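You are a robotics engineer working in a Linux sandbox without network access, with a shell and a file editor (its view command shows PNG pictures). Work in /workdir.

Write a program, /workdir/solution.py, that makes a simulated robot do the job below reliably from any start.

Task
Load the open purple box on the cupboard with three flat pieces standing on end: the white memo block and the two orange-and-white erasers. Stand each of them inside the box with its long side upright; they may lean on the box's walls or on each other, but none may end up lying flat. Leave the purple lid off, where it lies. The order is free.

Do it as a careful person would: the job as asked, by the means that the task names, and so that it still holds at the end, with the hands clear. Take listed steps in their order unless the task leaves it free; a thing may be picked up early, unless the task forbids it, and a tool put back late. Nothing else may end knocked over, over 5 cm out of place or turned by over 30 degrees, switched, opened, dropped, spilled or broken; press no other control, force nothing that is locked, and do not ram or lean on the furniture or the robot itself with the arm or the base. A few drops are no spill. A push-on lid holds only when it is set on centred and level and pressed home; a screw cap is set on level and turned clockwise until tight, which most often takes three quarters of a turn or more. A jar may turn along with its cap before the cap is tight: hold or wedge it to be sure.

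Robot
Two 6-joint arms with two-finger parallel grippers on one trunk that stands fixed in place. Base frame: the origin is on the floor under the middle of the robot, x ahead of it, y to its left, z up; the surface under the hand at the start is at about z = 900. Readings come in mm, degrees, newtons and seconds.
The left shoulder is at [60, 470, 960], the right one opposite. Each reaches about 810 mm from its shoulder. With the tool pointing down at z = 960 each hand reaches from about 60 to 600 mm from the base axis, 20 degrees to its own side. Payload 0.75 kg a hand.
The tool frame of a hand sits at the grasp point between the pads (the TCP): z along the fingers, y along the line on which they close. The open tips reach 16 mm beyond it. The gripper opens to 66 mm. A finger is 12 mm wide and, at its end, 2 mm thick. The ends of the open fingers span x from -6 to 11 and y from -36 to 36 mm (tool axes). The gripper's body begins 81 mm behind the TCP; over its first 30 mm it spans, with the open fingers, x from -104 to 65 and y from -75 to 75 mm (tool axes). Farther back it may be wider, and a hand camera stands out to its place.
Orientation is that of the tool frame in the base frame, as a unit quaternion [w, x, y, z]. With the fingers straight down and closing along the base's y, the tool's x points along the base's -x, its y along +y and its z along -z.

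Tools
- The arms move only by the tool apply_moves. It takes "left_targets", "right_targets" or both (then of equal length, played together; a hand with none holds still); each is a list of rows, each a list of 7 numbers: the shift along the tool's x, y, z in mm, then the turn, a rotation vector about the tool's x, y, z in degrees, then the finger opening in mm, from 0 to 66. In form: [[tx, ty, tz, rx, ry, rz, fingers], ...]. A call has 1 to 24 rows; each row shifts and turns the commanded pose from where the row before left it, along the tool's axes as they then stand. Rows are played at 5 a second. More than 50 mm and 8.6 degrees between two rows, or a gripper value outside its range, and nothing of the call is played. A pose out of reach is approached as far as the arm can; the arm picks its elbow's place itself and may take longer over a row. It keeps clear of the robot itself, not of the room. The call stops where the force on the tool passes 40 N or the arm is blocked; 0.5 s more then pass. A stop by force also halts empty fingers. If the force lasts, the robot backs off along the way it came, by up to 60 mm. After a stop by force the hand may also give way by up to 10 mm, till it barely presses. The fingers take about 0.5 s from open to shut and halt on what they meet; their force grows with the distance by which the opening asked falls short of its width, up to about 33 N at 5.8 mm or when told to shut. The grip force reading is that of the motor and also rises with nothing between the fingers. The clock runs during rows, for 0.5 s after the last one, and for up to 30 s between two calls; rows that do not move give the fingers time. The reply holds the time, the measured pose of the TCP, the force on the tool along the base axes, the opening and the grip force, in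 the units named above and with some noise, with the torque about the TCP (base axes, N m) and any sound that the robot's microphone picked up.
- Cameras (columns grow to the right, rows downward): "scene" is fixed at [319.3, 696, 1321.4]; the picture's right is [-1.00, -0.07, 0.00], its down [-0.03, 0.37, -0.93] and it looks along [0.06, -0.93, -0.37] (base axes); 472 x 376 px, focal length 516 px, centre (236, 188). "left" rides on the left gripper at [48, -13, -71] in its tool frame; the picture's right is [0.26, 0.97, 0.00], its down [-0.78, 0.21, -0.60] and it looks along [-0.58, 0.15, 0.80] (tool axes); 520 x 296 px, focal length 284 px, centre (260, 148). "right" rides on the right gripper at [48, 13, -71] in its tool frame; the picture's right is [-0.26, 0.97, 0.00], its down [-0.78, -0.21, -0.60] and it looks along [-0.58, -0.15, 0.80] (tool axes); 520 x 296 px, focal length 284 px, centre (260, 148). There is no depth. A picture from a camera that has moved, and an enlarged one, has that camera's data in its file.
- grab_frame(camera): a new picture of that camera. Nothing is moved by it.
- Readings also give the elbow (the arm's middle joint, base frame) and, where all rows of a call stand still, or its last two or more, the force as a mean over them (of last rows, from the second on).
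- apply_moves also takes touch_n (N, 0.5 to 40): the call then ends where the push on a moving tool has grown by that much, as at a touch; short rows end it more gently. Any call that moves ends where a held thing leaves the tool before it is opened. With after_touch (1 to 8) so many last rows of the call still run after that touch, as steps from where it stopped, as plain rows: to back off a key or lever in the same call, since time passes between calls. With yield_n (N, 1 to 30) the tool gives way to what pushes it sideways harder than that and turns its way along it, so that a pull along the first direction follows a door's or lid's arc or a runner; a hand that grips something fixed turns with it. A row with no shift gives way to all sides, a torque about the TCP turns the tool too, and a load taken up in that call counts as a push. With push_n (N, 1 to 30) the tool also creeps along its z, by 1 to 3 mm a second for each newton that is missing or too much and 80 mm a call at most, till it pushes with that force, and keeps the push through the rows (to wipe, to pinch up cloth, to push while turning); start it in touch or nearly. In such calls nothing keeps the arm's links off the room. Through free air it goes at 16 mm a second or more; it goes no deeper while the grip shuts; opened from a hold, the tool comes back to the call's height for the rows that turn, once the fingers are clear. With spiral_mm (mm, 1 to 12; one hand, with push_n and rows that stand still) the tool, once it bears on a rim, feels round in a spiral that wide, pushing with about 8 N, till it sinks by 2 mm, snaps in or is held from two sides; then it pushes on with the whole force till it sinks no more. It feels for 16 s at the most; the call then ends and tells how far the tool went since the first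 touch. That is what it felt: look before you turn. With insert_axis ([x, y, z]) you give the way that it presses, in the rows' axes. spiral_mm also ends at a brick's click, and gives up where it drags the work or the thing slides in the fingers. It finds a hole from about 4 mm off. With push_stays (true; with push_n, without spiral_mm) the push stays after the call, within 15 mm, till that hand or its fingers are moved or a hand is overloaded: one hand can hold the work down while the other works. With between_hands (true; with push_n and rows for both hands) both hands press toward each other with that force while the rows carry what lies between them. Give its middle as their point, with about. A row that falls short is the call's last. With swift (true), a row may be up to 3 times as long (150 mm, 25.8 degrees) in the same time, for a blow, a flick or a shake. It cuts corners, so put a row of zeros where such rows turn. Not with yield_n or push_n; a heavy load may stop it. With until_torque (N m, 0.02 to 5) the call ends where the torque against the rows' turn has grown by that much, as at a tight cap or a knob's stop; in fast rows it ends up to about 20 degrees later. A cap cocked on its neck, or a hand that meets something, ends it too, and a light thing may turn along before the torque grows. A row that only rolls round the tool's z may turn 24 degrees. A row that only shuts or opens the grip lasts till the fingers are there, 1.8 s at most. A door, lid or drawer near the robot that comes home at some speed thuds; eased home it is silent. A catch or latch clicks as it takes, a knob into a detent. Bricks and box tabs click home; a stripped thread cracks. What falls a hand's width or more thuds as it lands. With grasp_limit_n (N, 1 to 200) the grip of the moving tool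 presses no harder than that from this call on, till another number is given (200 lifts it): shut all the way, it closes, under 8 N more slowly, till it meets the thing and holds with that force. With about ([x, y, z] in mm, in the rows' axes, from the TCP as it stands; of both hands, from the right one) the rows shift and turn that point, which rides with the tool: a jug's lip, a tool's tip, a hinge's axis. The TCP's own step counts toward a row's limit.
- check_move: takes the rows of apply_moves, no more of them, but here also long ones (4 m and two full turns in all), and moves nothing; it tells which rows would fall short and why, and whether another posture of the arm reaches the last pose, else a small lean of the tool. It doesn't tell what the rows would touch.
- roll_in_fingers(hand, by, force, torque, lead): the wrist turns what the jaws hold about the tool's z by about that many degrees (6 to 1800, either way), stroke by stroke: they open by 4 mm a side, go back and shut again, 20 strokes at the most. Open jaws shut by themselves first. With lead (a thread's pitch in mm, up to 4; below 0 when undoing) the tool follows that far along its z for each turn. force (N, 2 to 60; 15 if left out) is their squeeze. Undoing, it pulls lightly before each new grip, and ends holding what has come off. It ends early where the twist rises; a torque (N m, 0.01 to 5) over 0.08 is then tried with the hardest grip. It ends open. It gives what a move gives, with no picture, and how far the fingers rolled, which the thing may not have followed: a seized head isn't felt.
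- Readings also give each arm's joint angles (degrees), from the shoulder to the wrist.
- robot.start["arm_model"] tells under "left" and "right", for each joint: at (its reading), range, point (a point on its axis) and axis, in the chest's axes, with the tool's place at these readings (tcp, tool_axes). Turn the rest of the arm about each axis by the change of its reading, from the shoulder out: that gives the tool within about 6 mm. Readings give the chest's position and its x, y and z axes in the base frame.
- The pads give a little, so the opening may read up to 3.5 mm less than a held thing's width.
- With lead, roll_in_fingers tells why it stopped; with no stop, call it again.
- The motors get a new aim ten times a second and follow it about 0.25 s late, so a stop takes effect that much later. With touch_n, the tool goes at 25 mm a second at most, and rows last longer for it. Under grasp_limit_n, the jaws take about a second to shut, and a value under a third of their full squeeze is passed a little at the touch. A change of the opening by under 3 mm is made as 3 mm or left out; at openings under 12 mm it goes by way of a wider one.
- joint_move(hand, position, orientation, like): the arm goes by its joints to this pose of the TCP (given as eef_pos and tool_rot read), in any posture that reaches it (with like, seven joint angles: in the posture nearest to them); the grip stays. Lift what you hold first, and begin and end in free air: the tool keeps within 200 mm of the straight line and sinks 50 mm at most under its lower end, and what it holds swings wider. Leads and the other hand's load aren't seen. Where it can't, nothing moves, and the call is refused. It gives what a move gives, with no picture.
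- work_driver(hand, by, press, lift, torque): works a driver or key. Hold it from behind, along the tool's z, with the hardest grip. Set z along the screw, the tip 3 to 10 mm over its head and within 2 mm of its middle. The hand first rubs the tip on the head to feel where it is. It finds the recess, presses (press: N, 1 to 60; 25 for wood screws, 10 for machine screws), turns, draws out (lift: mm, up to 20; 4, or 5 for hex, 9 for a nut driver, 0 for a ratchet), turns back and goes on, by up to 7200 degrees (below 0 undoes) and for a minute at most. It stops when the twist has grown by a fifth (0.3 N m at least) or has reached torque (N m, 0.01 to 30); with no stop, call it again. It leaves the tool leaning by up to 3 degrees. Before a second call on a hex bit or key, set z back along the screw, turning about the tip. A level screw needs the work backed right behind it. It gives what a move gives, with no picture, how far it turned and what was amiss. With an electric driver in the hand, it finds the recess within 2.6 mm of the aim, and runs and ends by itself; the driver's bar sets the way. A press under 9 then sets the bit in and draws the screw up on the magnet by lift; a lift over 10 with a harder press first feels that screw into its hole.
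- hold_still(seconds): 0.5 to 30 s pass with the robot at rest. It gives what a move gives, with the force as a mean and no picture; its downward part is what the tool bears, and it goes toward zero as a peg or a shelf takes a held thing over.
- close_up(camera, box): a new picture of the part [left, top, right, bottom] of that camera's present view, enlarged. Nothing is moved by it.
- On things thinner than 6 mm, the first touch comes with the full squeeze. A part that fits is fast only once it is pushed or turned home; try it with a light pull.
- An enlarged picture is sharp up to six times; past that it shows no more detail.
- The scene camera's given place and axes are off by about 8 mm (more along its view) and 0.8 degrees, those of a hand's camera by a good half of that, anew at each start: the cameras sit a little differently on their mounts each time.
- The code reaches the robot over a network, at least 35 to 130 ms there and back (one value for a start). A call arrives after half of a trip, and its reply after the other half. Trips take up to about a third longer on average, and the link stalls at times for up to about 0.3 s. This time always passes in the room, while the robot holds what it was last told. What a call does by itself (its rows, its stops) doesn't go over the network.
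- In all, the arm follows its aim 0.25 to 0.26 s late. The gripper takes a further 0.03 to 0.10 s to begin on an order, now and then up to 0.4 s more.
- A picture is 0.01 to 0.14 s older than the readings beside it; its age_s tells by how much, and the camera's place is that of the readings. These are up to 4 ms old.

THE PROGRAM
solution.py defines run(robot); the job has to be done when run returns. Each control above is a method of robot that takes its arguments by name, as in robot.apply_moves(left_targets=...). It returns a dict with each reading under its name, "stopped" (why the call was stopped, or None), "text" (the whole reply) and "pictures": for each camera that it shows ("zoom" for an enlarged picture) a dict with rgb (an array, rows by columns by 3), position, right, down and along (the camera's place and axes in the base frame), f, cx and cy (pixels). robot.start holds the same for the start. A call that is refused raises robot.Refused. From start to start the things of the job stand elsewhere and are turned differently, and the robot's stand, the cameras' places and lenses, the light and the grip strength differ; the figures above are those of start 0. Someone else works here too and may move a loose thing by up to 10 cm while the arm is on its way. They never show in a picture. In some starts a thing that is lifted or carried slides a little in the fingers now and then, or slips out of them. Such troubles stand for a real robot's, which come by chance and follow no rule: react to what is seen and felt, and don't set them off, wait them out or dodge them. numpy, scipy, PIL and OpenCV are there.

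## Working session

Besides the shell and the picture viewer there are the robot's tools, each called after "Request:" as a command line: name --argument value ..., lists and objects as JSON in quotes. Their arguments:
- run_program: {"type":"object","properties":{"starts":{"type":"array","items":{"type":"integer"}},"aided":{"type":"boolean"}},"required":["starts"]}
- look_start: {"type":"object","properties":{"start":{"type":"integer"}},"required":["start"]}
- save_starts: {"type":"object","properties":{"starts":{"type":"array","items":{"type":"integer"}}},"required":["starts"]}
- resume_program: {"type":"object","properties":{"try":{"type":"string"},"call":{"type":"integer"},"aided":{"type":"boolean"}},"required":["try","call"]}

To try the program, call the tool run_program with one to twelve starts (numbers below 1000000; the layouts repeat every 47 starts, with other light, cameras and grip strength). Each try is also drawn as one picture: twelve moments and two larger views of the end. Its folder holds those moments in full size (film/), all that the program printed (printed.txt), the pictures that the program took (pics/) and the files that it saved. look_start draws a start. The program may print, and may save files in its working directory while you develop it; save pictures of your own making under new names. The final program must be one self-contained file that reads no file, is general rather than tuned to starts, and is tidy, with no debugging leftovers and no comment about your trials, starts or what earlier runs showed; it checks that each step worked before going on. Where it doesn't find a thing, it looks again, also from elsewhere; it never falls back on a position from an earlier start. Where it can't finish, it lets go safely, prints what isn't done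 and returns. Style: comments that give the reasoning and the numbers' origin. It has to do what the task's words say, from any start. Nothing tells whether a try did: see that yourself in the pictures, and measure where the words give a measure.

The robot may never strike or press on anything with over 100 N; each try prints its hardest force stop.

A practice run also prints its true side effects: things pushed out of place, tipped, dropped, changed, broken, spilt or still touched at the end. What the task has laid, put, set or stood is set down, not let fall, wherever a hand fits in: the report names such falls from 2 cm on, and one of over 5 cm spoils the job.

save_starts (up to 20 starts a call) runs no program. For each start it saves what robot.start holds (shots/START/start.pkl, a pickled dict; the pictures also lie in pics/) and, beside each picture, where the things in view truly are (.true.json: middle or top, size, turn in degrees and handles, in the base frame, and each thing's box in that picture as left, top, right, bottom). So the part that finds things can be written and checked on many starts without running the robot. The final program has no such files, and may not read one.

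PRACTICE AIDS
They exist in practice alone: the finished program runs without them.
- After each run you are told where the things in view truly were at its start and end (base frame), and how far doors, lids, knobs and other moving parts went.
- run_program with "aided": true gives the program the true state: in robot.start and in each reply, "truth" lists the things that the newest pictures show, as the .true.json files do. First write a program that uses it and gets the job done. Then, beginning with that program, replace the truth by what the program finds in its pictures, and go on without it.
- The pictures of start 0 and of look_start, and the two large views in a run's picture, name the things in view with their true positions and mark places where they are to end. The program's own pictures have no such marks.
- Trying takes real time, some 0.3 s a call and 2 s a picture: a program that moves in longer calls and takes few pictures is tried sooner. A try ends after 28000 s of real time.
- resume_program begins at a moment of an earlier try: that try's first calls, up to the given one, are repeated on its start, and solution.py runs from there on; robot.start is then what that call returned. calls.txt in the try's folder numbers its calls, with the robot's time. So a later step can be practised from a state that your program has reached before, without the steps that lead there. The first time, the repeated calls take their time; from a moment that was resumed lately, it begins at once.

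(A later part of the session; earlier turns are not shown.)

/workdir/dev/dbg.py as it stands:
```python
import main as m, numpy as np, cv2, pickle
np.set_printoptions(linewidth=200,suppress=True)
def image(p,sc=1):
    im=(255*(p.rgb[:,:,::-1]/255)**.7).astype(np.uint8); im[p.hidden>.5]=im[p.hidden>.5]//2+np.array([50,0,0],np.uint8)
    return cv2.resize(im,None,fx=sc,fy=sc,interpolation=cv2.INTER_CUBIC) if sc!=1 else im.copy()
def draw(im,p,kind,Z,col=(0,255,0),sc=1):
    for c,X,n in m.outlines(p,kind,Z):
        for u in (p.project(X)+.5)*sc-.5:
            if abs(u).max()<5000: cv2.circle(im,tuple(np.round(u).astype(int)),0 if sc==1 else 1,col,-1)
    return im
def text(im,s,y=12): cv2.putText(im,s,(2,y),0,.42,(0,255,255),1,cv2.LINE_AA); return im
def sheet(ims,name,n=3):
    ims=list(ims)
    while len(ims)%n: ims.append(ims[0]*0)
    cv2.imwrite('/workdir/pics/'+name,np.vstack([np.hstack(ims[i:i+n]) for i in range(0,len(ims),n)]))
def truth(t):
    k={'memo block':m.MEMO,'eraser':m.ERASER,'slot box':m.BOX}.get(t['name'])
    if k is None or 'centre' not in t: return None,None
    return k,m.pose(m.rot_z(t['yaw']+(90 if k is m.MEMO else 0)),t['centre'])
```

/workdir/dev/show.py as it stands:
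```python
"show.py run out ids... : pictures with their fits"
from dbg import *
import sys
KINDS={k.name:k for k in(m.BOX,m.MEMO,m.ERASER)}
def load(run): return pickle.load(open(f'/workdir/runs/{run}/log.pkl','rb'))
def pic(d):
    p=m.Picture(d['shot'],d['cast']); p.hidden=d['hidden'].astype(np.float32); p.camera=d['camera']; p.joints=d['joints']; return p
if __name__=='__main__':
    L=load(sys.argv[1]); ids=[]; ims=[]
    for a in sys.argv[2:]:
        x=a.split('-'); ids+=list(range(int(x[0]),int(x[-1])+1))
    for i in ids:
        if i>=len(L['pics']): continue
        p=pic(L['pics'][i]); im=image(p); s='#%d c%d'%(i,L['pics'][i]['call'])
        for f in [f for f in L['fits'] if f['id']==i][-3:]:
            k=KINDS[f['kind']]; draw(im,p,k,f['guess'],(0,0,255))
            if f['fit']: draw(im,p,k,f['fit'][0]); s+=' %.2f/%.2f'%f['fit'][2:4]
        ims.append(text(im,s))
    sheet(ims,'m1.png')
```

```bash
cd /workdir; for r in 010_start7 010_start13; do grep -A200 PICK runs/$r/log.txt | cut -c1-300; done
```

```text
[88 91] PICK eraser left 1 35 cost 0.0
[90 99]   jump left [387.9  74.2 979.1] q [-39.  23.  81. -35.  67.  79.] dq [-0.   0.6  0.3  0.4 -0.5  0.2]
[91 101]   grip left 38.0 38.1 0.0
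[93 101]  seen#37 left eraser 0.92/1.00 spot 2 dc 17.6 [364.2   5.5 904.5] yaw -106.2 tilt 0.9 d [-1.6 -3.5 -1.5]
[94 103]   move left [373.1  35.9 935.6] err [ 0.5  0.8 -0.2  0.3 -0.4 -0.2] q [-44.  27.  83. -36.  58.  80.] F [1.8, 0.1, 6.5]
[99 108]   settle left 0.9 [-0.  -0.7  0.5 -0.2  0.3  0.2]
[101 108]  seen#39 left eraser 0.91/1.00 spot 2 dc 2.7 [364.7   8.5 906. ] yaw -106.0 tilt 0.1 d [0.5 3.  1.5]
[102 110]   move left [372.   34.2 919.9] err [ 1.1  0.7 -0.2 -0.2 -0.4  0.1] q [-44.  28.  85. -36.  55.  81.] F [3.9, -1.6, 9.4]
[107 115]   settle left 1.5 [-1.4 -0.4 -0.4 -0.  -0.  -0.7]
[108 117]   grip left 0 21.3 21.1
[110 117]  hold#41 0.86/0.66 [-0.3 -0.2 -0.9 -0.6 -0.1 -0.7] expect [364.7   8.5 906. ] yaw -106.0 tilt 0.1 w 21.3 memo[433, 196, 907] y160.0 t0; eras[329, 132, 906] y19.0 t0; eras[362, 8, 906] y-106.0 t0;
[111 118]   move left [373.3  38.7 937.5] err [-0.1  1.1 -4.9  0.7  0.3 -0.4] q [-44.  27.  83. -35.  58.  79.] F [-0.5, -0.6, -9.3]
[112 120]   move left [ 373.3   38.7 1037.5] err [ 0.1  0.4  0.3 -0.2 -0.   0.4] q [-44.  22.  71. -31.  71.  68.] F [2.5, -2.2, -6.7]
[114 120]  hold#43 0.93/0.65 [-0.8 -0.1 -0.2 -0.6 -0.2 -0.7] expect [ 366.8   13.1 1023.8] yaw -105.2 tilt 0.3 w 21.0 memo[433, 196, 907] y160.0 t0; eras[329, 132, 906] y19.0 t0; eras[365, 14, 1024] y-105.0 t0;
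[116 131]   swing left [ 505.9   88.9 1046. ] q [ -35.   19.   80.  -31.   41. -135.] dq [-0.1 -0.1  0.3  0.5 -0.1 -0. ]
[118 131]  hold#45 0.98/0.65 [-0.8 -0.  -0.2 -0.8 -0.2 -0.8] expect [ 510.8   78.9 1017.9] yaw 114.6 tilt 83.7 w 21.0 memo[433, 196, 907] y160.0 t0; eras[329, 132, 906] y19.0 t0; eras[510, 77, 1018] y122.0 t84;
[120 131]  seen#47 left box 0.99/0.67 spot 0 dc 0.3 [546.1  51.3 929. ] yaw 117.8 tilt 0.1 d [0.2 0.3 0.1]
[121 134]   move left [ 536.1   32.7 1027.3] err [-2.  -0.6 -2.6  0.6  0.4 -0.2] q [ -38.   32.   63.  -26.   43. -142.] F [-19.0, 13.6, -5.8]
[124 137]   settle left 1.0 [-0.3 -0.4 -0.9 -0.4  0.7  0.3]
[126 137]  hold#49 0.95/0.65 [-0.8 -0.1 -0.2 -1.  -0.3 -0.7] expect [540.3  21.9 998.5] yaw 125.8 tilt 84.0 w 21.0 memo[433, 196, 907] y160.0 t0; eras[329, 132, 906] y19.0 t0; eras[539, 20, 998] y132.0 t84;
[127 137]  LOOK FAILED #50 box
[128 140]   move left [541.2  23.1 969.3] err [ 0.7  0.3  1.6 -0.2  0.5  0.5] q [ -38.   36.   66.  -31.   35. -137.] F [3.2, -1.1, 5.7]
[131 143]   settle left 0.6 [ 0.6  0.2  0.   0.2 -0.3 -0.1]
[132 145]   move left [541.7  22.1 962.8] err [-0.  -0.2  0.2 -0.1 -0.2 -0.3] q [ -38.   37.   67.  -32.   34. -135.] F [1.4, 0.1, 5.6]
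[134 145]  hold#52 0.58/0.68 [-0.8  0.7  3.8 -1.3  3.8 -1.2] expect [546.6  11.6 935.1] yaw 116.0 tilt 84.2 w 21.0 memo[433, 196, 907] y160.0 t0; eras[329, 132, 906] y19.0 t0; eras[545, 9, 935] y122.0 t84;
[135 147]   grip left 29.0 29.0 0.0
[137 150]   move left [ 522.4   58.8 1007. ] err [ 1.   0.2  0.9 -0.  -0.1 -0.1] q [ -36.   27.   75.  -33.   37. -134.] F [17.4, -12.7, -1.2]
[139 151]   move left [ 506.7   88.4 1047.3] err [-0.  -1.4  1.1 -0.3 -0.1  0.1] q [ -34.   19.   79.  -32.   40. -135.] F [16.9, -10.8, 1.4]
[140 151] PUT done ['[546.6  11.6 935.1] yaw 116.0 tilt 84.2'] memo[433, 196, 907] y160.0 t0; eras[329, 132, 906] y19.0 t0; eras[544, 12, 935] y93.0 t90;
[140 151] choose 5.8s
[140 151] PICK eraser left 1 35 cost 0.0
[142 160]   jump left [267.2 111.  987.5] q [ -77.   12.   95.   37.   78. -106.] dq [-0.  -0.3  0.3 -0.4 -0.1  0. ]
[143 161]   grip left 38.0 38.1 0.1
[145 161]  seen#57 left eraser 0.90/1.00 spot 3 dc 10.2 [328.8 131.5 906.9] yaw 19.6 tilt 0.3 d [-3.3 -0.4  0.3]
[146 164]   move left [299.2 121.1 938.5] err [-1.5  0.7 -1.7  0.1  0.4  0.1] q [ -72.   16.  101.   39.   69. -107.] F [-0.1, -2.8, 5.9]
[151 169]   settle left 0.6 [-0.2 -0.4  0.5  0.2 -0.2 -0.1]
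[153 169]  seen#59 left eraser 0.92/1.00 spot 3 dc 2.5 [329.2 131.8 906.2] yaw 19.8 tilt 0.3 d [ 0.5  0.2 -0.7]
[154 171]   move left [304.  122.6 920. ] err [-0.4 -1.5  0.4 -0.3 -0.  -0.1] q [ -72.   18.  102.   40.   66. -109.] F [-0.2, -2.4, 5.8]
[159 176]   settle left 1.3 [-0.5  1.  -0.8 -0.   0.1  0.3]
[160 177]   grip left 0 21.0 21.1
[162 177]  hold#61 0.88/0.63 [-0.8  0.3  0.3  0.4 -0.4  0.8] expect [329.2 131.8 906.2] yaw 19.8 tilt 0.3 w 21.0 memo[433, 196, 907] y160.0 t0; eras[329, 132, 906] y18.0 t0; eras[544, 12, 935] y93.0 t90;
[163 179]   move left [299.6 121.1 937.6] err [-0.3  1.1 -2.5  0.4  0.1 -0.1] q [ -72.   16.  100.   39.   69. -107.] F [0.8, 1.5, -9.2]
[164 181]   move left [ 299.6  121.1 1037.6] err [-1.1  0.5  0.6  0.   0.  -0.2] q [-72.  10.  88.  37.  83. -97.] F [0.9, -0.1, -7.9]
[166 181]  hold#63 0.87/0.63 [-0.9  0.5  0.4  0.1 -0.4  0.5] expect [ 324.1  130.  1025. ] yaw 19.7 tilt 0.1 w 21.0 memo[433, 196, 907] y160.0 t0; eras[325, 131, 1025] y18.0 t0; eras[544, 12, 935] y93.0 t90;
[167 183]   move left [ 298.6  121.6 1060. ] err [-0.3 -0.3 -0.1 -0.   0.  -0.1] q [-72.  10.  85.  37.  87. -94.] F [0.2, -0.2, -8.2]
[169 190]   swing left [ 538.   105.1 1055.3] q [ -31.   23.   71.  -31.   47. -134.] dq [ 0.1  0.3 -0.1  0.5  0.5  0.1]
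[170 191]   move left [ 537.9  103.7 1047.4] err [ 0.5  0.  -1.7  0.3  0.2  0.4] q [ -31.   23.   73.  -32.   45. -133.] F [18.9, -10.1, 3.6]
[172 191]  hold#65 0.97/0.56 [-1.   0.6  0.6  0.3 -0.4  0.4] expect [ 543.9   95.3 1017.5] yaw 118.2 tilt 83.6 w 21.0 memo[433, 196, 907] y160.0 t0; eras[543, 93, 1016] y113.0 t84; eras[544, 12, 935] y93.0 t90;
[174 191]  seen#67 left box 1.00/0.58 spot 0 dc 1.2 [545.5  51.1 929. ] yaw 117.8 tilt 0.3 d [-0.6 -0.2 -0. ]
[175 194]   move left [ 567.3   49.  1027.4] err [-0.2  3.1 -0.5  0.5 -0.   0.1] q [ -35.   34.   59.  -23.   43. -147.] F [-19.4, 13.6, -5.1]
[180 199]   settle left 4.1 [-0.8  1.2 -3.8 -0.1  0.8  0.2]
[182 199]  hold#69 0.96/0.55 [-1.5  0.5  1.3  0.2 -0.6  0.3] expect [572.3  42.  995.4] yaw 129.4 tilt 83.7 w 21.0 memo[433, 196, 907] y160.0 t0; eras[571, 39, 995] y123.0 t84; eras[544, 12, 935] y93.0 t90;
[183 199]  LOOK FAILED #70 box
[184 202]   move left [573.2  39.9 969.3] err [ 0.3  0.8  0.6 -0.1 -0.3 -0.1] q [ -36.   39.   62.  -27.   36. -142.] F [3.6, -1.8, 5.1]
[188 206]   settle left 0.7 [-0.4  0.5  0.3  0.1  0.2  0.1]
[189 208]   move left [573.8  38.9 962.9] err [0.1 0.3 1.3 0.2 0.1 0.2] q [ -36.   39.   62.  -27.   35. -143.] F [-7.8, 6.1, 4.6]
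[191 208]  hold#72 0.96/0.63 [-1.2  0.6  0.9  0.1 -0.5  0.2] expect [580.1  31.1 936.1] yaw 122.5 tilt 83.8 w 21.0 memo[433, 196, 907] y160.0 t0; eras[579, 28, 935] y116.0 t84; eras[544, 12, 935] y128.0 t90;
[192 210]   grip left 29.0 29.0 0.0
[194 212]   move left [ 551.5   73.7 1007.2] err [-0.7 -1.5  0.8 -0.3 -0.3 -0.5] q [ -34.   29.   72.  -29.   37. -139.] F [18.6, -14.7, 0.1]
[196 214]   move left [ 533.2  101.9 1047.4] err [-0.2 -1.7  0.4 -0.4 -0.  -0.1] q [ -33.   21.   76.  -29.   40. -140.] F [17.3, -11.0, 1.3]
[197 214] PUT done ['[546.6  11.6 935.1] yaw 116.0 tilt 84.2', '[580.1  31.1 936.1] yaw 122.5 tilt 83.8'] memo[433, 196, 907] y160.0 t0; eras[577, 31, 935] y111.0 t90; eras[544, 12, 935] y120.0 t90;
[197 214] choose 1.3s
[197 214] PICK memo block left 1 35 cost 0.0
[198 216]   move left [ 533.   100.2 1060. ] err [-0.   1.8 -0.8  0.5  0.5  0.4] q [ -33.   21.   74.  -27.   42. -142.] F [0.1, -1.1, -8.3]
[200 219]   jump left [ 399.5  137.7 1057.4] q [ -57.   40.   36.   34.  120. -113.] dq [-0.1 -0.1  0.5 -0.7 -0.7 -0.2]
[201 221]   move left [408.5 127.7 987.7] err [ 0.9 -0.4  0.1 -0.3  0.1 -0.9] q [ -56.   42.   47.   32.  110. -120.] F [1.7, -4.3, 6.1]
[202 223]   grip left 66.0 66.1 0.1
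[204 223]  seen#77 left memo block 1.00/0.97 spot 1 dc 0.7 [433.6 197.1 907. ] yaw 70.0 tilt 0.1 d [-0.6 -0.2 -0.7]
[205 226]   move left [420.3 160.9 939.8] err [-0.6 -1.9  3.6 -0.7 -0.1  0.2] q [ -53.   38.   63.   31.   98. -124.] F [15.9, -22.6, -0.5]
[210 230]   settle left 1.5 [ 0.9 -0.7 -1.  -0.2 -0.3  0.2]
[212 230]  seen#79 left memo block 1.00/1.00 spot 1 dc 0.8 [433.6 197.4 907.2] yaw 70.0 tilt 0.2 d [0.1 0.2 0.1]
[213 232]   move left [422.  165.4 919.8] err [-1.  -0.  -0.2  0.1  0.1  0.2] q [ -53.   38.   67.   31.   94. -126.] F [1.7, -3.5, 5.6]
[217 236]   settle left 0.5 [-0.4  0.2 -0.2 -0.1 -0.1  0.2]
[218 238]   grip left 0 57.0 21.7
[220 238]  hold#81 1.00/0.78 [-1.9  1.9 -0.6 -0.3 -0.1  0.2] expect [433.6 197.4 907.2] yaw 70.0 tilt 0.2 w 57.0 memo[432, 198, 908] y160.0 t0; eras[577, 31, 935] y111.0 t90; eras[544, 12, 935] y120.0 t90;
[221 240]   move left [420.4 161.1 940. ] err [ 0.5  0.9 -0.4  0.1 -0.1  0.5] q [ -53.   38.   63.   31.   98. -125.] F [0.4, 0.8, -8.0]
[222 242]   move left [ 420.4  161.1 1040. ] err [ 0.4  0.  -0.8  0.2  0.2 -0.1] q [ -53.   37.   46.   34.  114. -114.] F [-15.0, 21.4, -9.2]
[224 242]  hold#83 0.90/0.79 [-1.8  1.8 -0.6 -0.2 -0.2  0.4] expect [ 433.8  191.3 1026. ] yaw 69.5 tilt 0.2 w 57.0 memo[432, 192, 1027] y159.0 t0; eras[577, 31, 935] y111.0 t90; eras[544, 12, 935] y120.0 t90;
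[225 244]   move left [ 399.4  188.9 1120. ] err [-1.1 -0.1 -0.5 -0.1 -0.2 -0.3] q [ -53.   31.   41.   37.  123. -107.] F [-1.1, 1.9, -9.2]
[226 248]   swing left [ 512.2  114.5 1109.1] q [ -31.   16.   74.  -33.   49. -135.] dq [0.1 0.8 0.2 0.4 0.2 0.2]
[227 250]   move left [ 510.4  114.2 1062.6] err [-0.4 -1.7  1.9 -0.1 -0.5 -0.5] q [ -31.   16.   83.  -40.   40. -126.] F [2.7, -0.5, 5.7]
[229 250]  hold#85 0.99/0.67 [-1.6  1.7 -0.7 -0.4 -0.1  0.4] expect [ 517.2  102.4 1031.4] yaw 104.4 tilt 88.3 w 57.0 memo[514, 100, 1030] y-154.0 t88; eras[577, 31, 935] y111.0 t90; eras[544, 12, 935] y120.0 t90;
[230 250]  LOOK FAILED #86 box
[231 252]   move left [ 539.8   58.4 1042.6] err [-0.2  1.5  3.7  0.1 -0.5 -0.2] q [ -34.   27.   69.  -35.   40. -133.] F [-17.1, 12.1, -4.6]
[232 253]   settle left 0.5 [ 0.2 -0.3 -0.4  0.6 -0.3 -0.6]
[234 253]  hold#88 0.99/0.79 [-1.7  1.8 -0.5 -0.2 -0.2  0.5] expect [ 547.1   48.5 1009. ] yaw 105.5 tilt 87.6 w 57.0 memo[544, 46, 1009] y-154.0 t88; eras[577, 31, 935] y111.0 t90; eras[544, 12, 935] y120.0 t90;
[236 253]  seen#90 left box 0.99/0.43 spot 0 dc 15.5 [546.4  50.5 931.3] yaw 118.0 tilt 0.1 d [ 0.9 -0.6  2.3]
[237 256]   move left [545.5  48.4 986.9] err [-1.6  0.  -0.7  0.1 -0.   0.1] q [ -35.   31.   74.  -41.   32. -126.] F [3.4, -1.0, 6.2]
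[242 261]   settle left 0.8 [ 0.5 -0.6  0.2 -0.1  0.1  0.3]
[243 263]   move left [546.   47.4 980.5] err [-0.1  0.4  0.8  0.2 -0.  -0. ] q [ -35.   32.   73.  -42.   32. -125.] F [3.4, -0.1, 5.1]
[245 263]  hold#92 0.82/0.53 [-1.6  1.7 -0.6 -0.6 -0.1  0.2] expect [553.2  37.9 948.1] yaw 109.2 tilt 88.1 w 57.0 memo[550, 35, 948] y-153.0 t88; eras[577, 31, 935] y111.0 t90; eras[544, 12, 935] y120.0 t90;
[246 265]   grip left 65.0 65.1 0.1
[248 268]   move left [ 525.2   86.8 1019.3] err [-0.5 -0.9  0.4 -0.1 -0.5 -0.3] q [ -33.   23.   82.  -43.   35. -122.] F [16.9, -11.3, -0.9]
[250 269]   move left [ 510.4  114.2 1062.6] err [0.3 0.3 0.1 0.4 0.  0.1] q [ -31.   16.   83.  -39.   40. -127.] F [16.1, -9.9, -0.1]
[251 269] PUT done ['[553.2  37.9 948.1] yaw 109.2 tilt 88.1', '[546.6  11.6 935.1] yaw 116.0 tilt 84.2', '[580.1  31.1 936.1] yaw 122.5 tilt 83.8'] memo[549, 36, 945] y-153.0 t90; eras[577, 31, 935] y117.0 t90; eras[544, 12, 935] y117.0 t90;
[253 272]   jump left [ 267.9  380.  1150.5] q [-24. -23.  95.   1. 107.  -4.] dq [ 0.4 -0.4  0.2 -0.7 -0.  -0.1]
[255 274]   jump right [ 269.8 -379.7 1147.7] q [ 23. -22.  95.  -1. 108.   6.] dq [ 0.1  0.2  0.3  0.  -0.   0.3]
[86 84] PICK eraser left 1 35 cost 0.0
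[88 90]   jump left [458.2 191.2 984.6] q [-44.   9. 101.  33.  43. -46.] dq [-0.   0.2 -0.   0.1  0.   0.1]
[89 92]   grip left 38.0 38.0 0.1
[91 92]  seen#37 left eraser 0.95/1.00 spot 2 dc 4.3 [522.7 182.1 906.5] yaw -8.5 tilt 0.3 d [-1.9  1.8  0.9]
[92 94]   move left [491.6 186.8 937.8] err [ 0.4 -0.6 -2.9  0.2  0.1 -0.1] q [-41.  18.  98.  36.  38. -47.] F [-11.3, 7.2, 1.4]
[97 99]   settle left 1.9 [ 0.9 -0.3  1.6  0.  -0.1  0. ]
[99 99]  seen#39 left eraser 0.92/1.00 spot 2 dc 6.2 [522.3 182.2 906.6] yaw -8.1 tilt 0.7 d [-0.5  0.1  0.1]
[100 101]   move left [495.6 185.8 920.3] err [-1.  -0.1 -1.   0.   0.1 -0.1] q [-41.  20.  98.  38.  36. -50.] F [-4.6, 5.1, 5.0]
[105 106]   settle left 1.1 [ 0.9 -0.5 -0.4  0.  -0.1 -0.1]
[106 107]   grip left 0 21.1 18.3
[108 107]  hold#41 0.97/0.65 [ 0.5 -1.5 -0.2 -0.3  0.1 -0.7] expect [522.3 182.2 906.6] yaw -8.1 tilt 0.7 w 21.1 memo[619, 121, 907] y3.0 t0; eras[526, 186, 906] y-7.0 t0; eras[341, -67, 906] y-126.0 t0;
[109 109]   move left [491.  186.5 937.9] err [ 0.5 -0.1 -0.3 -0.3  0.  -0.1] q [-42.  18.  98.  36.  38. -48.] F [4.4, -1.8, -6.8]
[110 111]   move left [ 491.   186.5 1037.9] err [-2.4 -0.2 -0.3  0.2  0.1 -0. ] q [-42.  12.  86.  29.  54. -37.] F [1.1, -0.8, -9.6]
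[112 111]  hold#43 0.89/0.66 [-0.6 -1.2  1.4 -0.9 -0.4 -0.8] expect [ 513.8  184.4 1023.4] yaw -8.1 tilt 0.6 w 21.1 memo[619, 121, 907] y3.0 t0; eras[518, 189, 1023] y-7.0 t0; eras[341, -67, 906] y-126.0 t0;
[114 121]   swing left [ 501.9   -9.7 1049.1] q [-52.  32.  60.  20.  42. 165.] dq [-0.  -0.4  0.2  0.4 -0.1 -0.6]
[116 121]  hold#45 0.98/0.66 [ 0.9 -1.5  2.6 -0.5  4.5 -0.3] expect [ 510.1  -18.  1022.7] yaw 143.6 tilt 84.3 w 21.1 memo[619, 121, 907] y3.0 t0; eras[518, -12, 1021] y175.0 t89; eras[341, -67, 906] y-126.0 t0;
[118 121]  seen#47 left box 1.00/0.62 spot 0 dc 1.3 [552.5 -29.3 929.1] yaw 47.4 tilt 0.4 d [-0.9  0.9 -0.3]
[119 124]   move left [ 550.9  -48.7 1025.9] err [-0.9 -0.4 -1.4 -0.1 -0.1 -0.4] q [-50.  52.  27.  16.  53. 171.] F [-13.5, 14.2, -3.2]
[122 127]   settle left 1.2 [-1.   0.6  0.1  0.3  0.  -0.2]
[124 127]  hold#49 0.97/0.66 [ 1.1 -1.5  2.3 -0.4  4.6 -0.2] expect [558.  -56.2 999.5] yaw 140.0 tilt 83.8 w 21.1 memo[619, 121, 907] y3.0 t0; eras[566, -49, 998] y154.0 t89; eras[341, -67, 906] y-126.0 t0;
[126 127]  seen#51 left box 1.00/0.30 spot 0 dc 4.3 [553.4 -30.4 929.4] yaw 47.1 tilt 0.4 d [ 0.9 -1.1  0.3]
[127 130]   move left [560.2 -56.3 968.2] err [ 0.3  1.3 -5.1  0.7  0.6 -0. ] q [-50.  56.  32.  17.  46. 169.] F [3.9, -7.8, 7.8]
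[132 135]   settle left 3.2 [ 0.9 -0.8  3.  -0.6 -0.5  0.2]
[133 136]   move left [561.1 -57.  961.8] err [-0.5  1.2  1.3  0.1  0.  -0.1] q [-50.  55.  33.  17.  44. 169.] F [-19.3, 22.3, -0.9]
[135 136]  hold#53 0.69/0.67 [ 0.8 -1.2  4.4 -1.4  5.9 -0.6] expect [568.7 -64.1 936.7] yaw 142.2 tilt 84.1 w 21.1 memo[619, 121, 907] y3.0 t0; eras[575, -57, 935] y162.0 t89; eras[341, -67, 906] y-126.0 t0;
[136 138]   grip left 29.0 29.0 0.1
[138 140]   move left [ 527.7  -30.7 1005.6] err [-1.9 -0.9 -2.8  0.5  0.4  0.1] q [-51.  41.  52.  20.  41. 165.] F [19.9, -23.3, 2.0]
[140 142]   move left [ 501.   -10.2 1045.9] err [1.2 2.6 0.7 0.1 0.  0. ] q [-51.  31.  60.  20.  42. 165.] F [15.4, -18.7, 2.0]
[141 142] PUT done ['[568.7 -64.1 936.7] yaw 142.2 tilt 84.1'] memo[619, 121, 907] y3.0 t0; eras[574, -57, 935] y116.0 t90; eras[341, -67, 906] y-126.0 t0;
[141 142] choose 3.6s
[141 142] PICK eraser right -1 35 cost 0.0
[143 149]   jump left [ 270.5  380.1 1153. ] q [-25. -21.  94.   6. 108.   1.] dq [ 0.  -0.  -0.6  0.1  0.2 -0.1]
[145 152]   jump right [ 296.9 -124.5  984.2] q [ 58.  -5. 118.  -6.  31.   8.] dq [ 0.   0.3  0.2 -0.2 -0.3  0.5]
[146 153]   grip right 38.0 38.0 0.1
[148 153]  seen#58 right eraser 0.92/1.00 spot 3 dc 6.3 [338.  -71.5 905.6] yaw -127.3 tilt 0.5 d [ 0.9 -0.1 -0.1]
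[149 156]   move right [318.9 -96.4 937.1] err [-0.4 -2.2 -3.7 -0.4  0.5 -0.3] q [ 58.   5. 116.  -8.  22.  10.] F [-6.3, -8.8, 1.8]
[154 161]   settle right 2.2 [-0.6 -0.8 -1.9 -0.2  0.1 -0. ]
[156 161]  seen#60 right eraser 0.93/1.00 spot 3 dc 1.6 [337.8 -71.5 905.8] yaw -127.3 tilt 0.3 d [-0.2  0.   0.3]
[157 162]   move right [321.5 -92.8 919.7] err [ 0.8  0.5  2.1 -0.  -0.2 -0.2] q [ 58.   7. 116.  -9.  19.  11.] F [2.1, 2.6, 7.0]
[162 167]   settle right 1.3 [-0.5 -1.1 -0.7 -0.  -0.  -0.2]
[163 169]   grip right 0 21.1 18.3
[165 169]  hold#62 0.94/0.56 [-1.5 -0.4  2.2 -0.2 -0.3  0.1] expect [337.8 -71.5 905.8] yaw -127.3 tilt 0.3 w 21.1 memo[619, 121, 907] y3.0 t0; eras[574, -57, 935] y116.0 t90; eras[341, -67, 906] y-127.0 t0;
[166 170]   move right [318.7 -96.4 937.3] err [-1.5 -0.3 -1.6  0.   0.5 -0.2] q [ 58.   5. 116.  -7.  22.  10.] F [-0.7, -0.5, -11.2]
[167 172]   move right [ 318.7  -96.4 1037.3] err [-1.7 -1.3 -0.1 -0.  -0.1  0.5] q [ 58.  -3. 105.  -5.  41.   6.] F [0.7, 1.1, -10.0]
[169 172]  hold#64 0.97/0.57 [-0.2 -0.2  3.2  0.2  2.8 -0.4] expect [ 334.7  -74.5 1024.6] yaw -126.6 tilt 0.7 w 21.1 memo[619, 121, 907] y3.0 t0; eras[574, -57, 935] y116.0 t90; eras[339, -71, 1023] y-126.0 t3;
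[171 181]   swing right [ 508.8  -56.1 1053.9] q [ 43.  21.  77.   6.  31. 171.] dq [-0.2 -0.2 -0.  -0.1 -0.4 -0.6]
[173 181]  hold#66 0.99/0.56 [-0.9  0.3  3.2  0.5  3.6 -0.3] expect [ 515.7  -48.8 1023.6] yaw 53.9 tilt 84.6 w 21.1 memo[619, 121, 907] y3.0 t0; eras[574, -57, 935] y116.0 t90; eras[519, -40, 1020] y57.0 t88;
[175 181]  seen#68 right box 0.99/0.67 spot 0 dc 7.2 [553.9 -29.5 929. ] yaw 46.7 tilt 0.4 d [ 0.5  0.9 -0.4]
[176 184]   move right [ 548.9   -7.4 1029.6] err [ 1.1 -0.5 -0.4 -0.1  0.1 -0.3] q [ 42.  36.  55.  11.  38. 165.] F [-20.3, -17.0, -6.4]
[176 184]   settle right 1.3 [ 1.1 -0.5 -0.4 -0.1  0.1 -0.3]
[178 184]  hold#70 0.99/0.56 [-1.1  0.1  3.6  0.4  3.5 -0.3] expect [555.8  -0.2 998.9] yaw 51.1 tilt 83.8 w 21.1 memo[619, 121, 907] y3.0 t0; eras[574, -57, 935] y116.0 t90; eras[558, 9, 994] y46.0 t87;
[180 184]  seen#72 right box 0.98/0.39 spot 0 dc 6.8 [553.8 -28.9 929.1] yaw 46.5 tilt 0.6 d [-0.   0.6  0.1]
[181 187]   move right [555.5   1.3 971.9] err [ 0.2 -1.  -0.2 -0.   0.1  0.1] q [ 43.  40.  60.  14.  29. 162.] F [4.0, 2.4, 5.7]
[186 192]   settle right 0.3 [-0.1  0.3  0.   0.1 -0.   0. ]
[187 193]   move right [556.2   2.3 965.5] err [ 2.5 -0.8  4.1  0.4 -0.6 -0.1] q [ 43.  40.  60.  14.  28. 161.] F [-4.3, -4.6, 6.1]
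[189 193]  hold#74 0.99/0.56 [-1.1  0.1  3.6  0.5  3.5 -0.2] expect [565.1   9.7 939.5] yaw 52.4 tilt 85.2 w 21.1 memo[619, 121, 907] y3.0 t0; eras[574, -57, 935] y-123.0 t90; eras[567, 19, 935] y44.0 t89;
[190 195]   grip right 29.0 29.0 0.0
[192 197]   move right [ 530.5  -30.7 1009. ] err [ 0.9 -0.8 -1.9 -0.2  0.  -0.1] q [ 42.  30.  71.  14.  29. 161.] F [17.2, 17.7, -0.4]
[194 199]   move right [ 509.8  -56.8 1049.6] err [ 0.4 -1.  -0.1  0.  -0.1 -0.3] q [ 41.  21.  76.  14.  32. 161.] F [16.5, 14.4, 0.5]
[195 199] PUT done ['[568.7 -64.1 936.7] yaw 142.2 tilt 84.1', '[565.1   9.7 939.5] yaw 52.4 tilt 85.2'] memo[619, 121, 907] y3.0 t0; eras[574, -57, 935] y-167.0 t90; eras[566, 19, 935] y43.0 t90;
[195 199] choose 0.4s
[195 199] PICK memo block left -1 40 cost 1.8
[197 203]   jump right [ 269.8 -381.7 1152.9] q [ 25. -22.  94.  -2. 105.   5.] dq [-0.1 -0.2 -0.5 -0.4  0.3  0.3]
[199 206]   jump left [612.1 192.9 980.8] q [-17.  51.  34. -32.  84.  77.] dq [-0.1  0.4 -0.5  0.5 -0.5 -0.2]
[200 207]   grip left 66.0 66.0 0.0
[202 207]  seen#79 left memo block 0.96/0.85 spot 1 dc 6.8 [617.  114.8 908. ] yaw 92.1 tilt 0.4 d [0.2 2.6 0.8]
[203 209]   move left [615.4 154.9 940.5] err [ 1.4 -2.7  0.2 -0.2 -0.3  0.2] q [-21.  57.  29. -32.  79.  75.] F [-4.3, 1.9, 2.9]
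[205 211]   settle left 0.4 [-0.1  0.4  0.1 -0.   0.  -0.3]
[207 211]  seen#81 left memo block 0.93/0.97 spot 1 dc 2.1 [616.5 114.6 907.5] yaw 92.0 tilt 0.3 d [-0.5 -0.1 -0.5]
[208 213]   move left [615.2 149.7 919.8] err [ 1.1  2.5 -0.9  0.4 -0.1  0.3] q [-21.  57.  33. -32.  77.  77.] F [-7.4, 5.8, 7.2]
[213 218]   settle left 0.7 [-0.2 -0.4 -0.5 -0.2  0.2 -0.2]
[214 219]   grip left 0 57.1 18.3
[216 219]  hold#83 0.86/0.81 [ 0.6 -0.3 -0.6  0.1 -0.  -0.2] expect [616.5 114.6 907.5] yaw 92.0 tilt 0.3 w 57.1 memo[619, 121, 907] y3.0 t0; eras[574, -57, 935] y-167.0 t90; eras[566, 19, 935] y43.0 t90;
[217 221]   move left [615.  154.8 940. ] err [-0.2  0.9 -6.8  0.2  0.7 -0.4] q [-20.  58.  29. -32.  80.  76.] F [1.1, -1.2, -8.9]
[218 223]   move left [ 581.9  166.1 1040. ] err [ 0.5  0.2 -0.9 -0.1 -0.2  0. ] q [-20.  45.  33. -31.  86.  71.] F [1.9, -0.7, -7.6]
[220 223]  hold#85 0.96/0.75 [ 0.6 -0.3 -0.5  0.1 -0.1 -0.1] expect [ 584.3  131.8 1027.3] yaw 92.4 tilt 0.7 w 57.1 memo[587, 138, 1028] y3.0 t0; eras[574, -57, 935] y-167.0 t90; eras[566, 19, 935] y43.0 t90;
[223 235]   swing left [ 512.7   19.9 1067.4] q [ -45.   28.   63.    1.   42. -170.] dq [ 0.1  0.3 -0.8  0.  -0.1 -0.4]
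[225 235]  hold#87 0.98/0.74 [ 0.  -0.4  3.3  0.3  3.6  0. ] expect [ 519.6   11.3 1032.6] yaw -38.2 tilt 88.6 w 57.1 memo[525, 16, 1031] y-137.0 t93; eras[574, -57, 935] y-167.0 t90; eras[566, 19, 935] y43.0 t90;
[227 235]  seen#89 left box 0.95/0.47 spot 0 dc 6.4 [553.  -29.3 928.6] yaw 47.0 tilt 0.3 d [-0.8 -0.4 -0.4]
[227 235] TROUBLE in move a straight way is out of the left arm's reach
[227 235] Traceback (most recent call last):
  File "/workdir/dev/wrap.py", line 60, in run
    try: (fn or m.run)(Proxy(robot))
         ~~~~~~~~~~~~~^^^^^^^^^^^^^^
  File "/workdir/dev/main.py", line 1198, in run
    Job(robot).do()
    ~~~~~~~~~~~~~^^
  File "/workdir/dev/main.py", line 1192, in do
    self.put(plan.arm, plan.end)
    ~~~~~~~~^^^^^^^^^^^^^^^^^^^^
  File "/workdir/dev/wrap.py", line 28, in g
    try: r=f(*a,**k)
           ~^^^^^^^^
  File "/workdir/dev/main.py", line 1138, in put
    arm.move(plan.entry)
    ~~~~~~~~^^^^^^^^^^^^
  File "/workdir/dev/wrap.py", line 28, in g
    try: r=f(*a,**k)
           ~^^^^^^^^
  File "/workdir/dev/main.py", line 571, in move
    raise Trouble(f"a straight way is out of the {self.name} arm's reach")
main.Trouble: a straight way is out of the left arm's reach
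```

View /workdir/runs/010_start7/film.png

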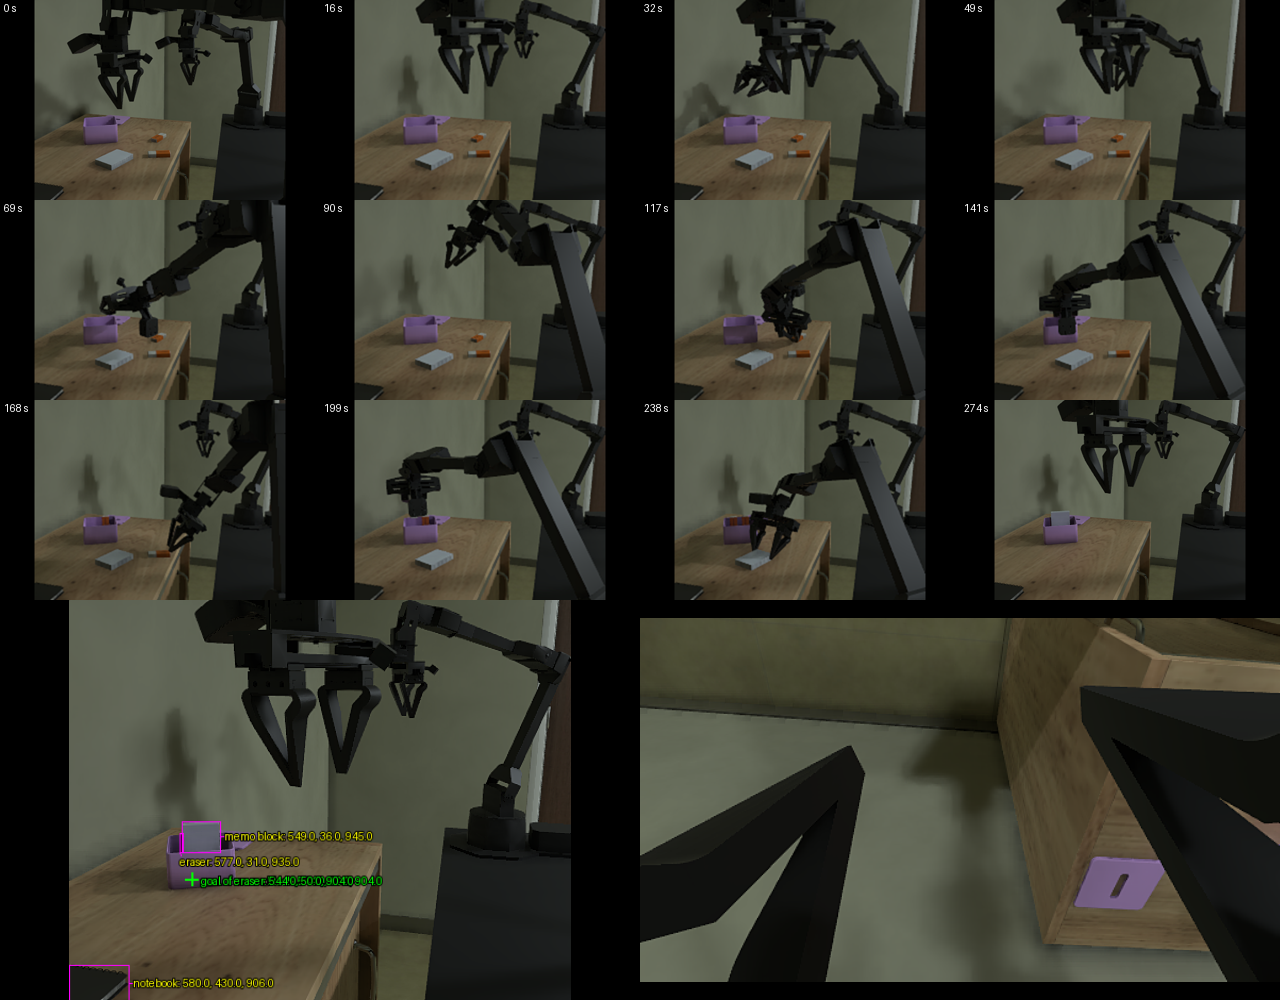

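```bash
cd /workdir/dev; python3 show.py 010_start7 46 50 51 53 54 55 86 89 91 93 94 95
```

```text
(no output)
```

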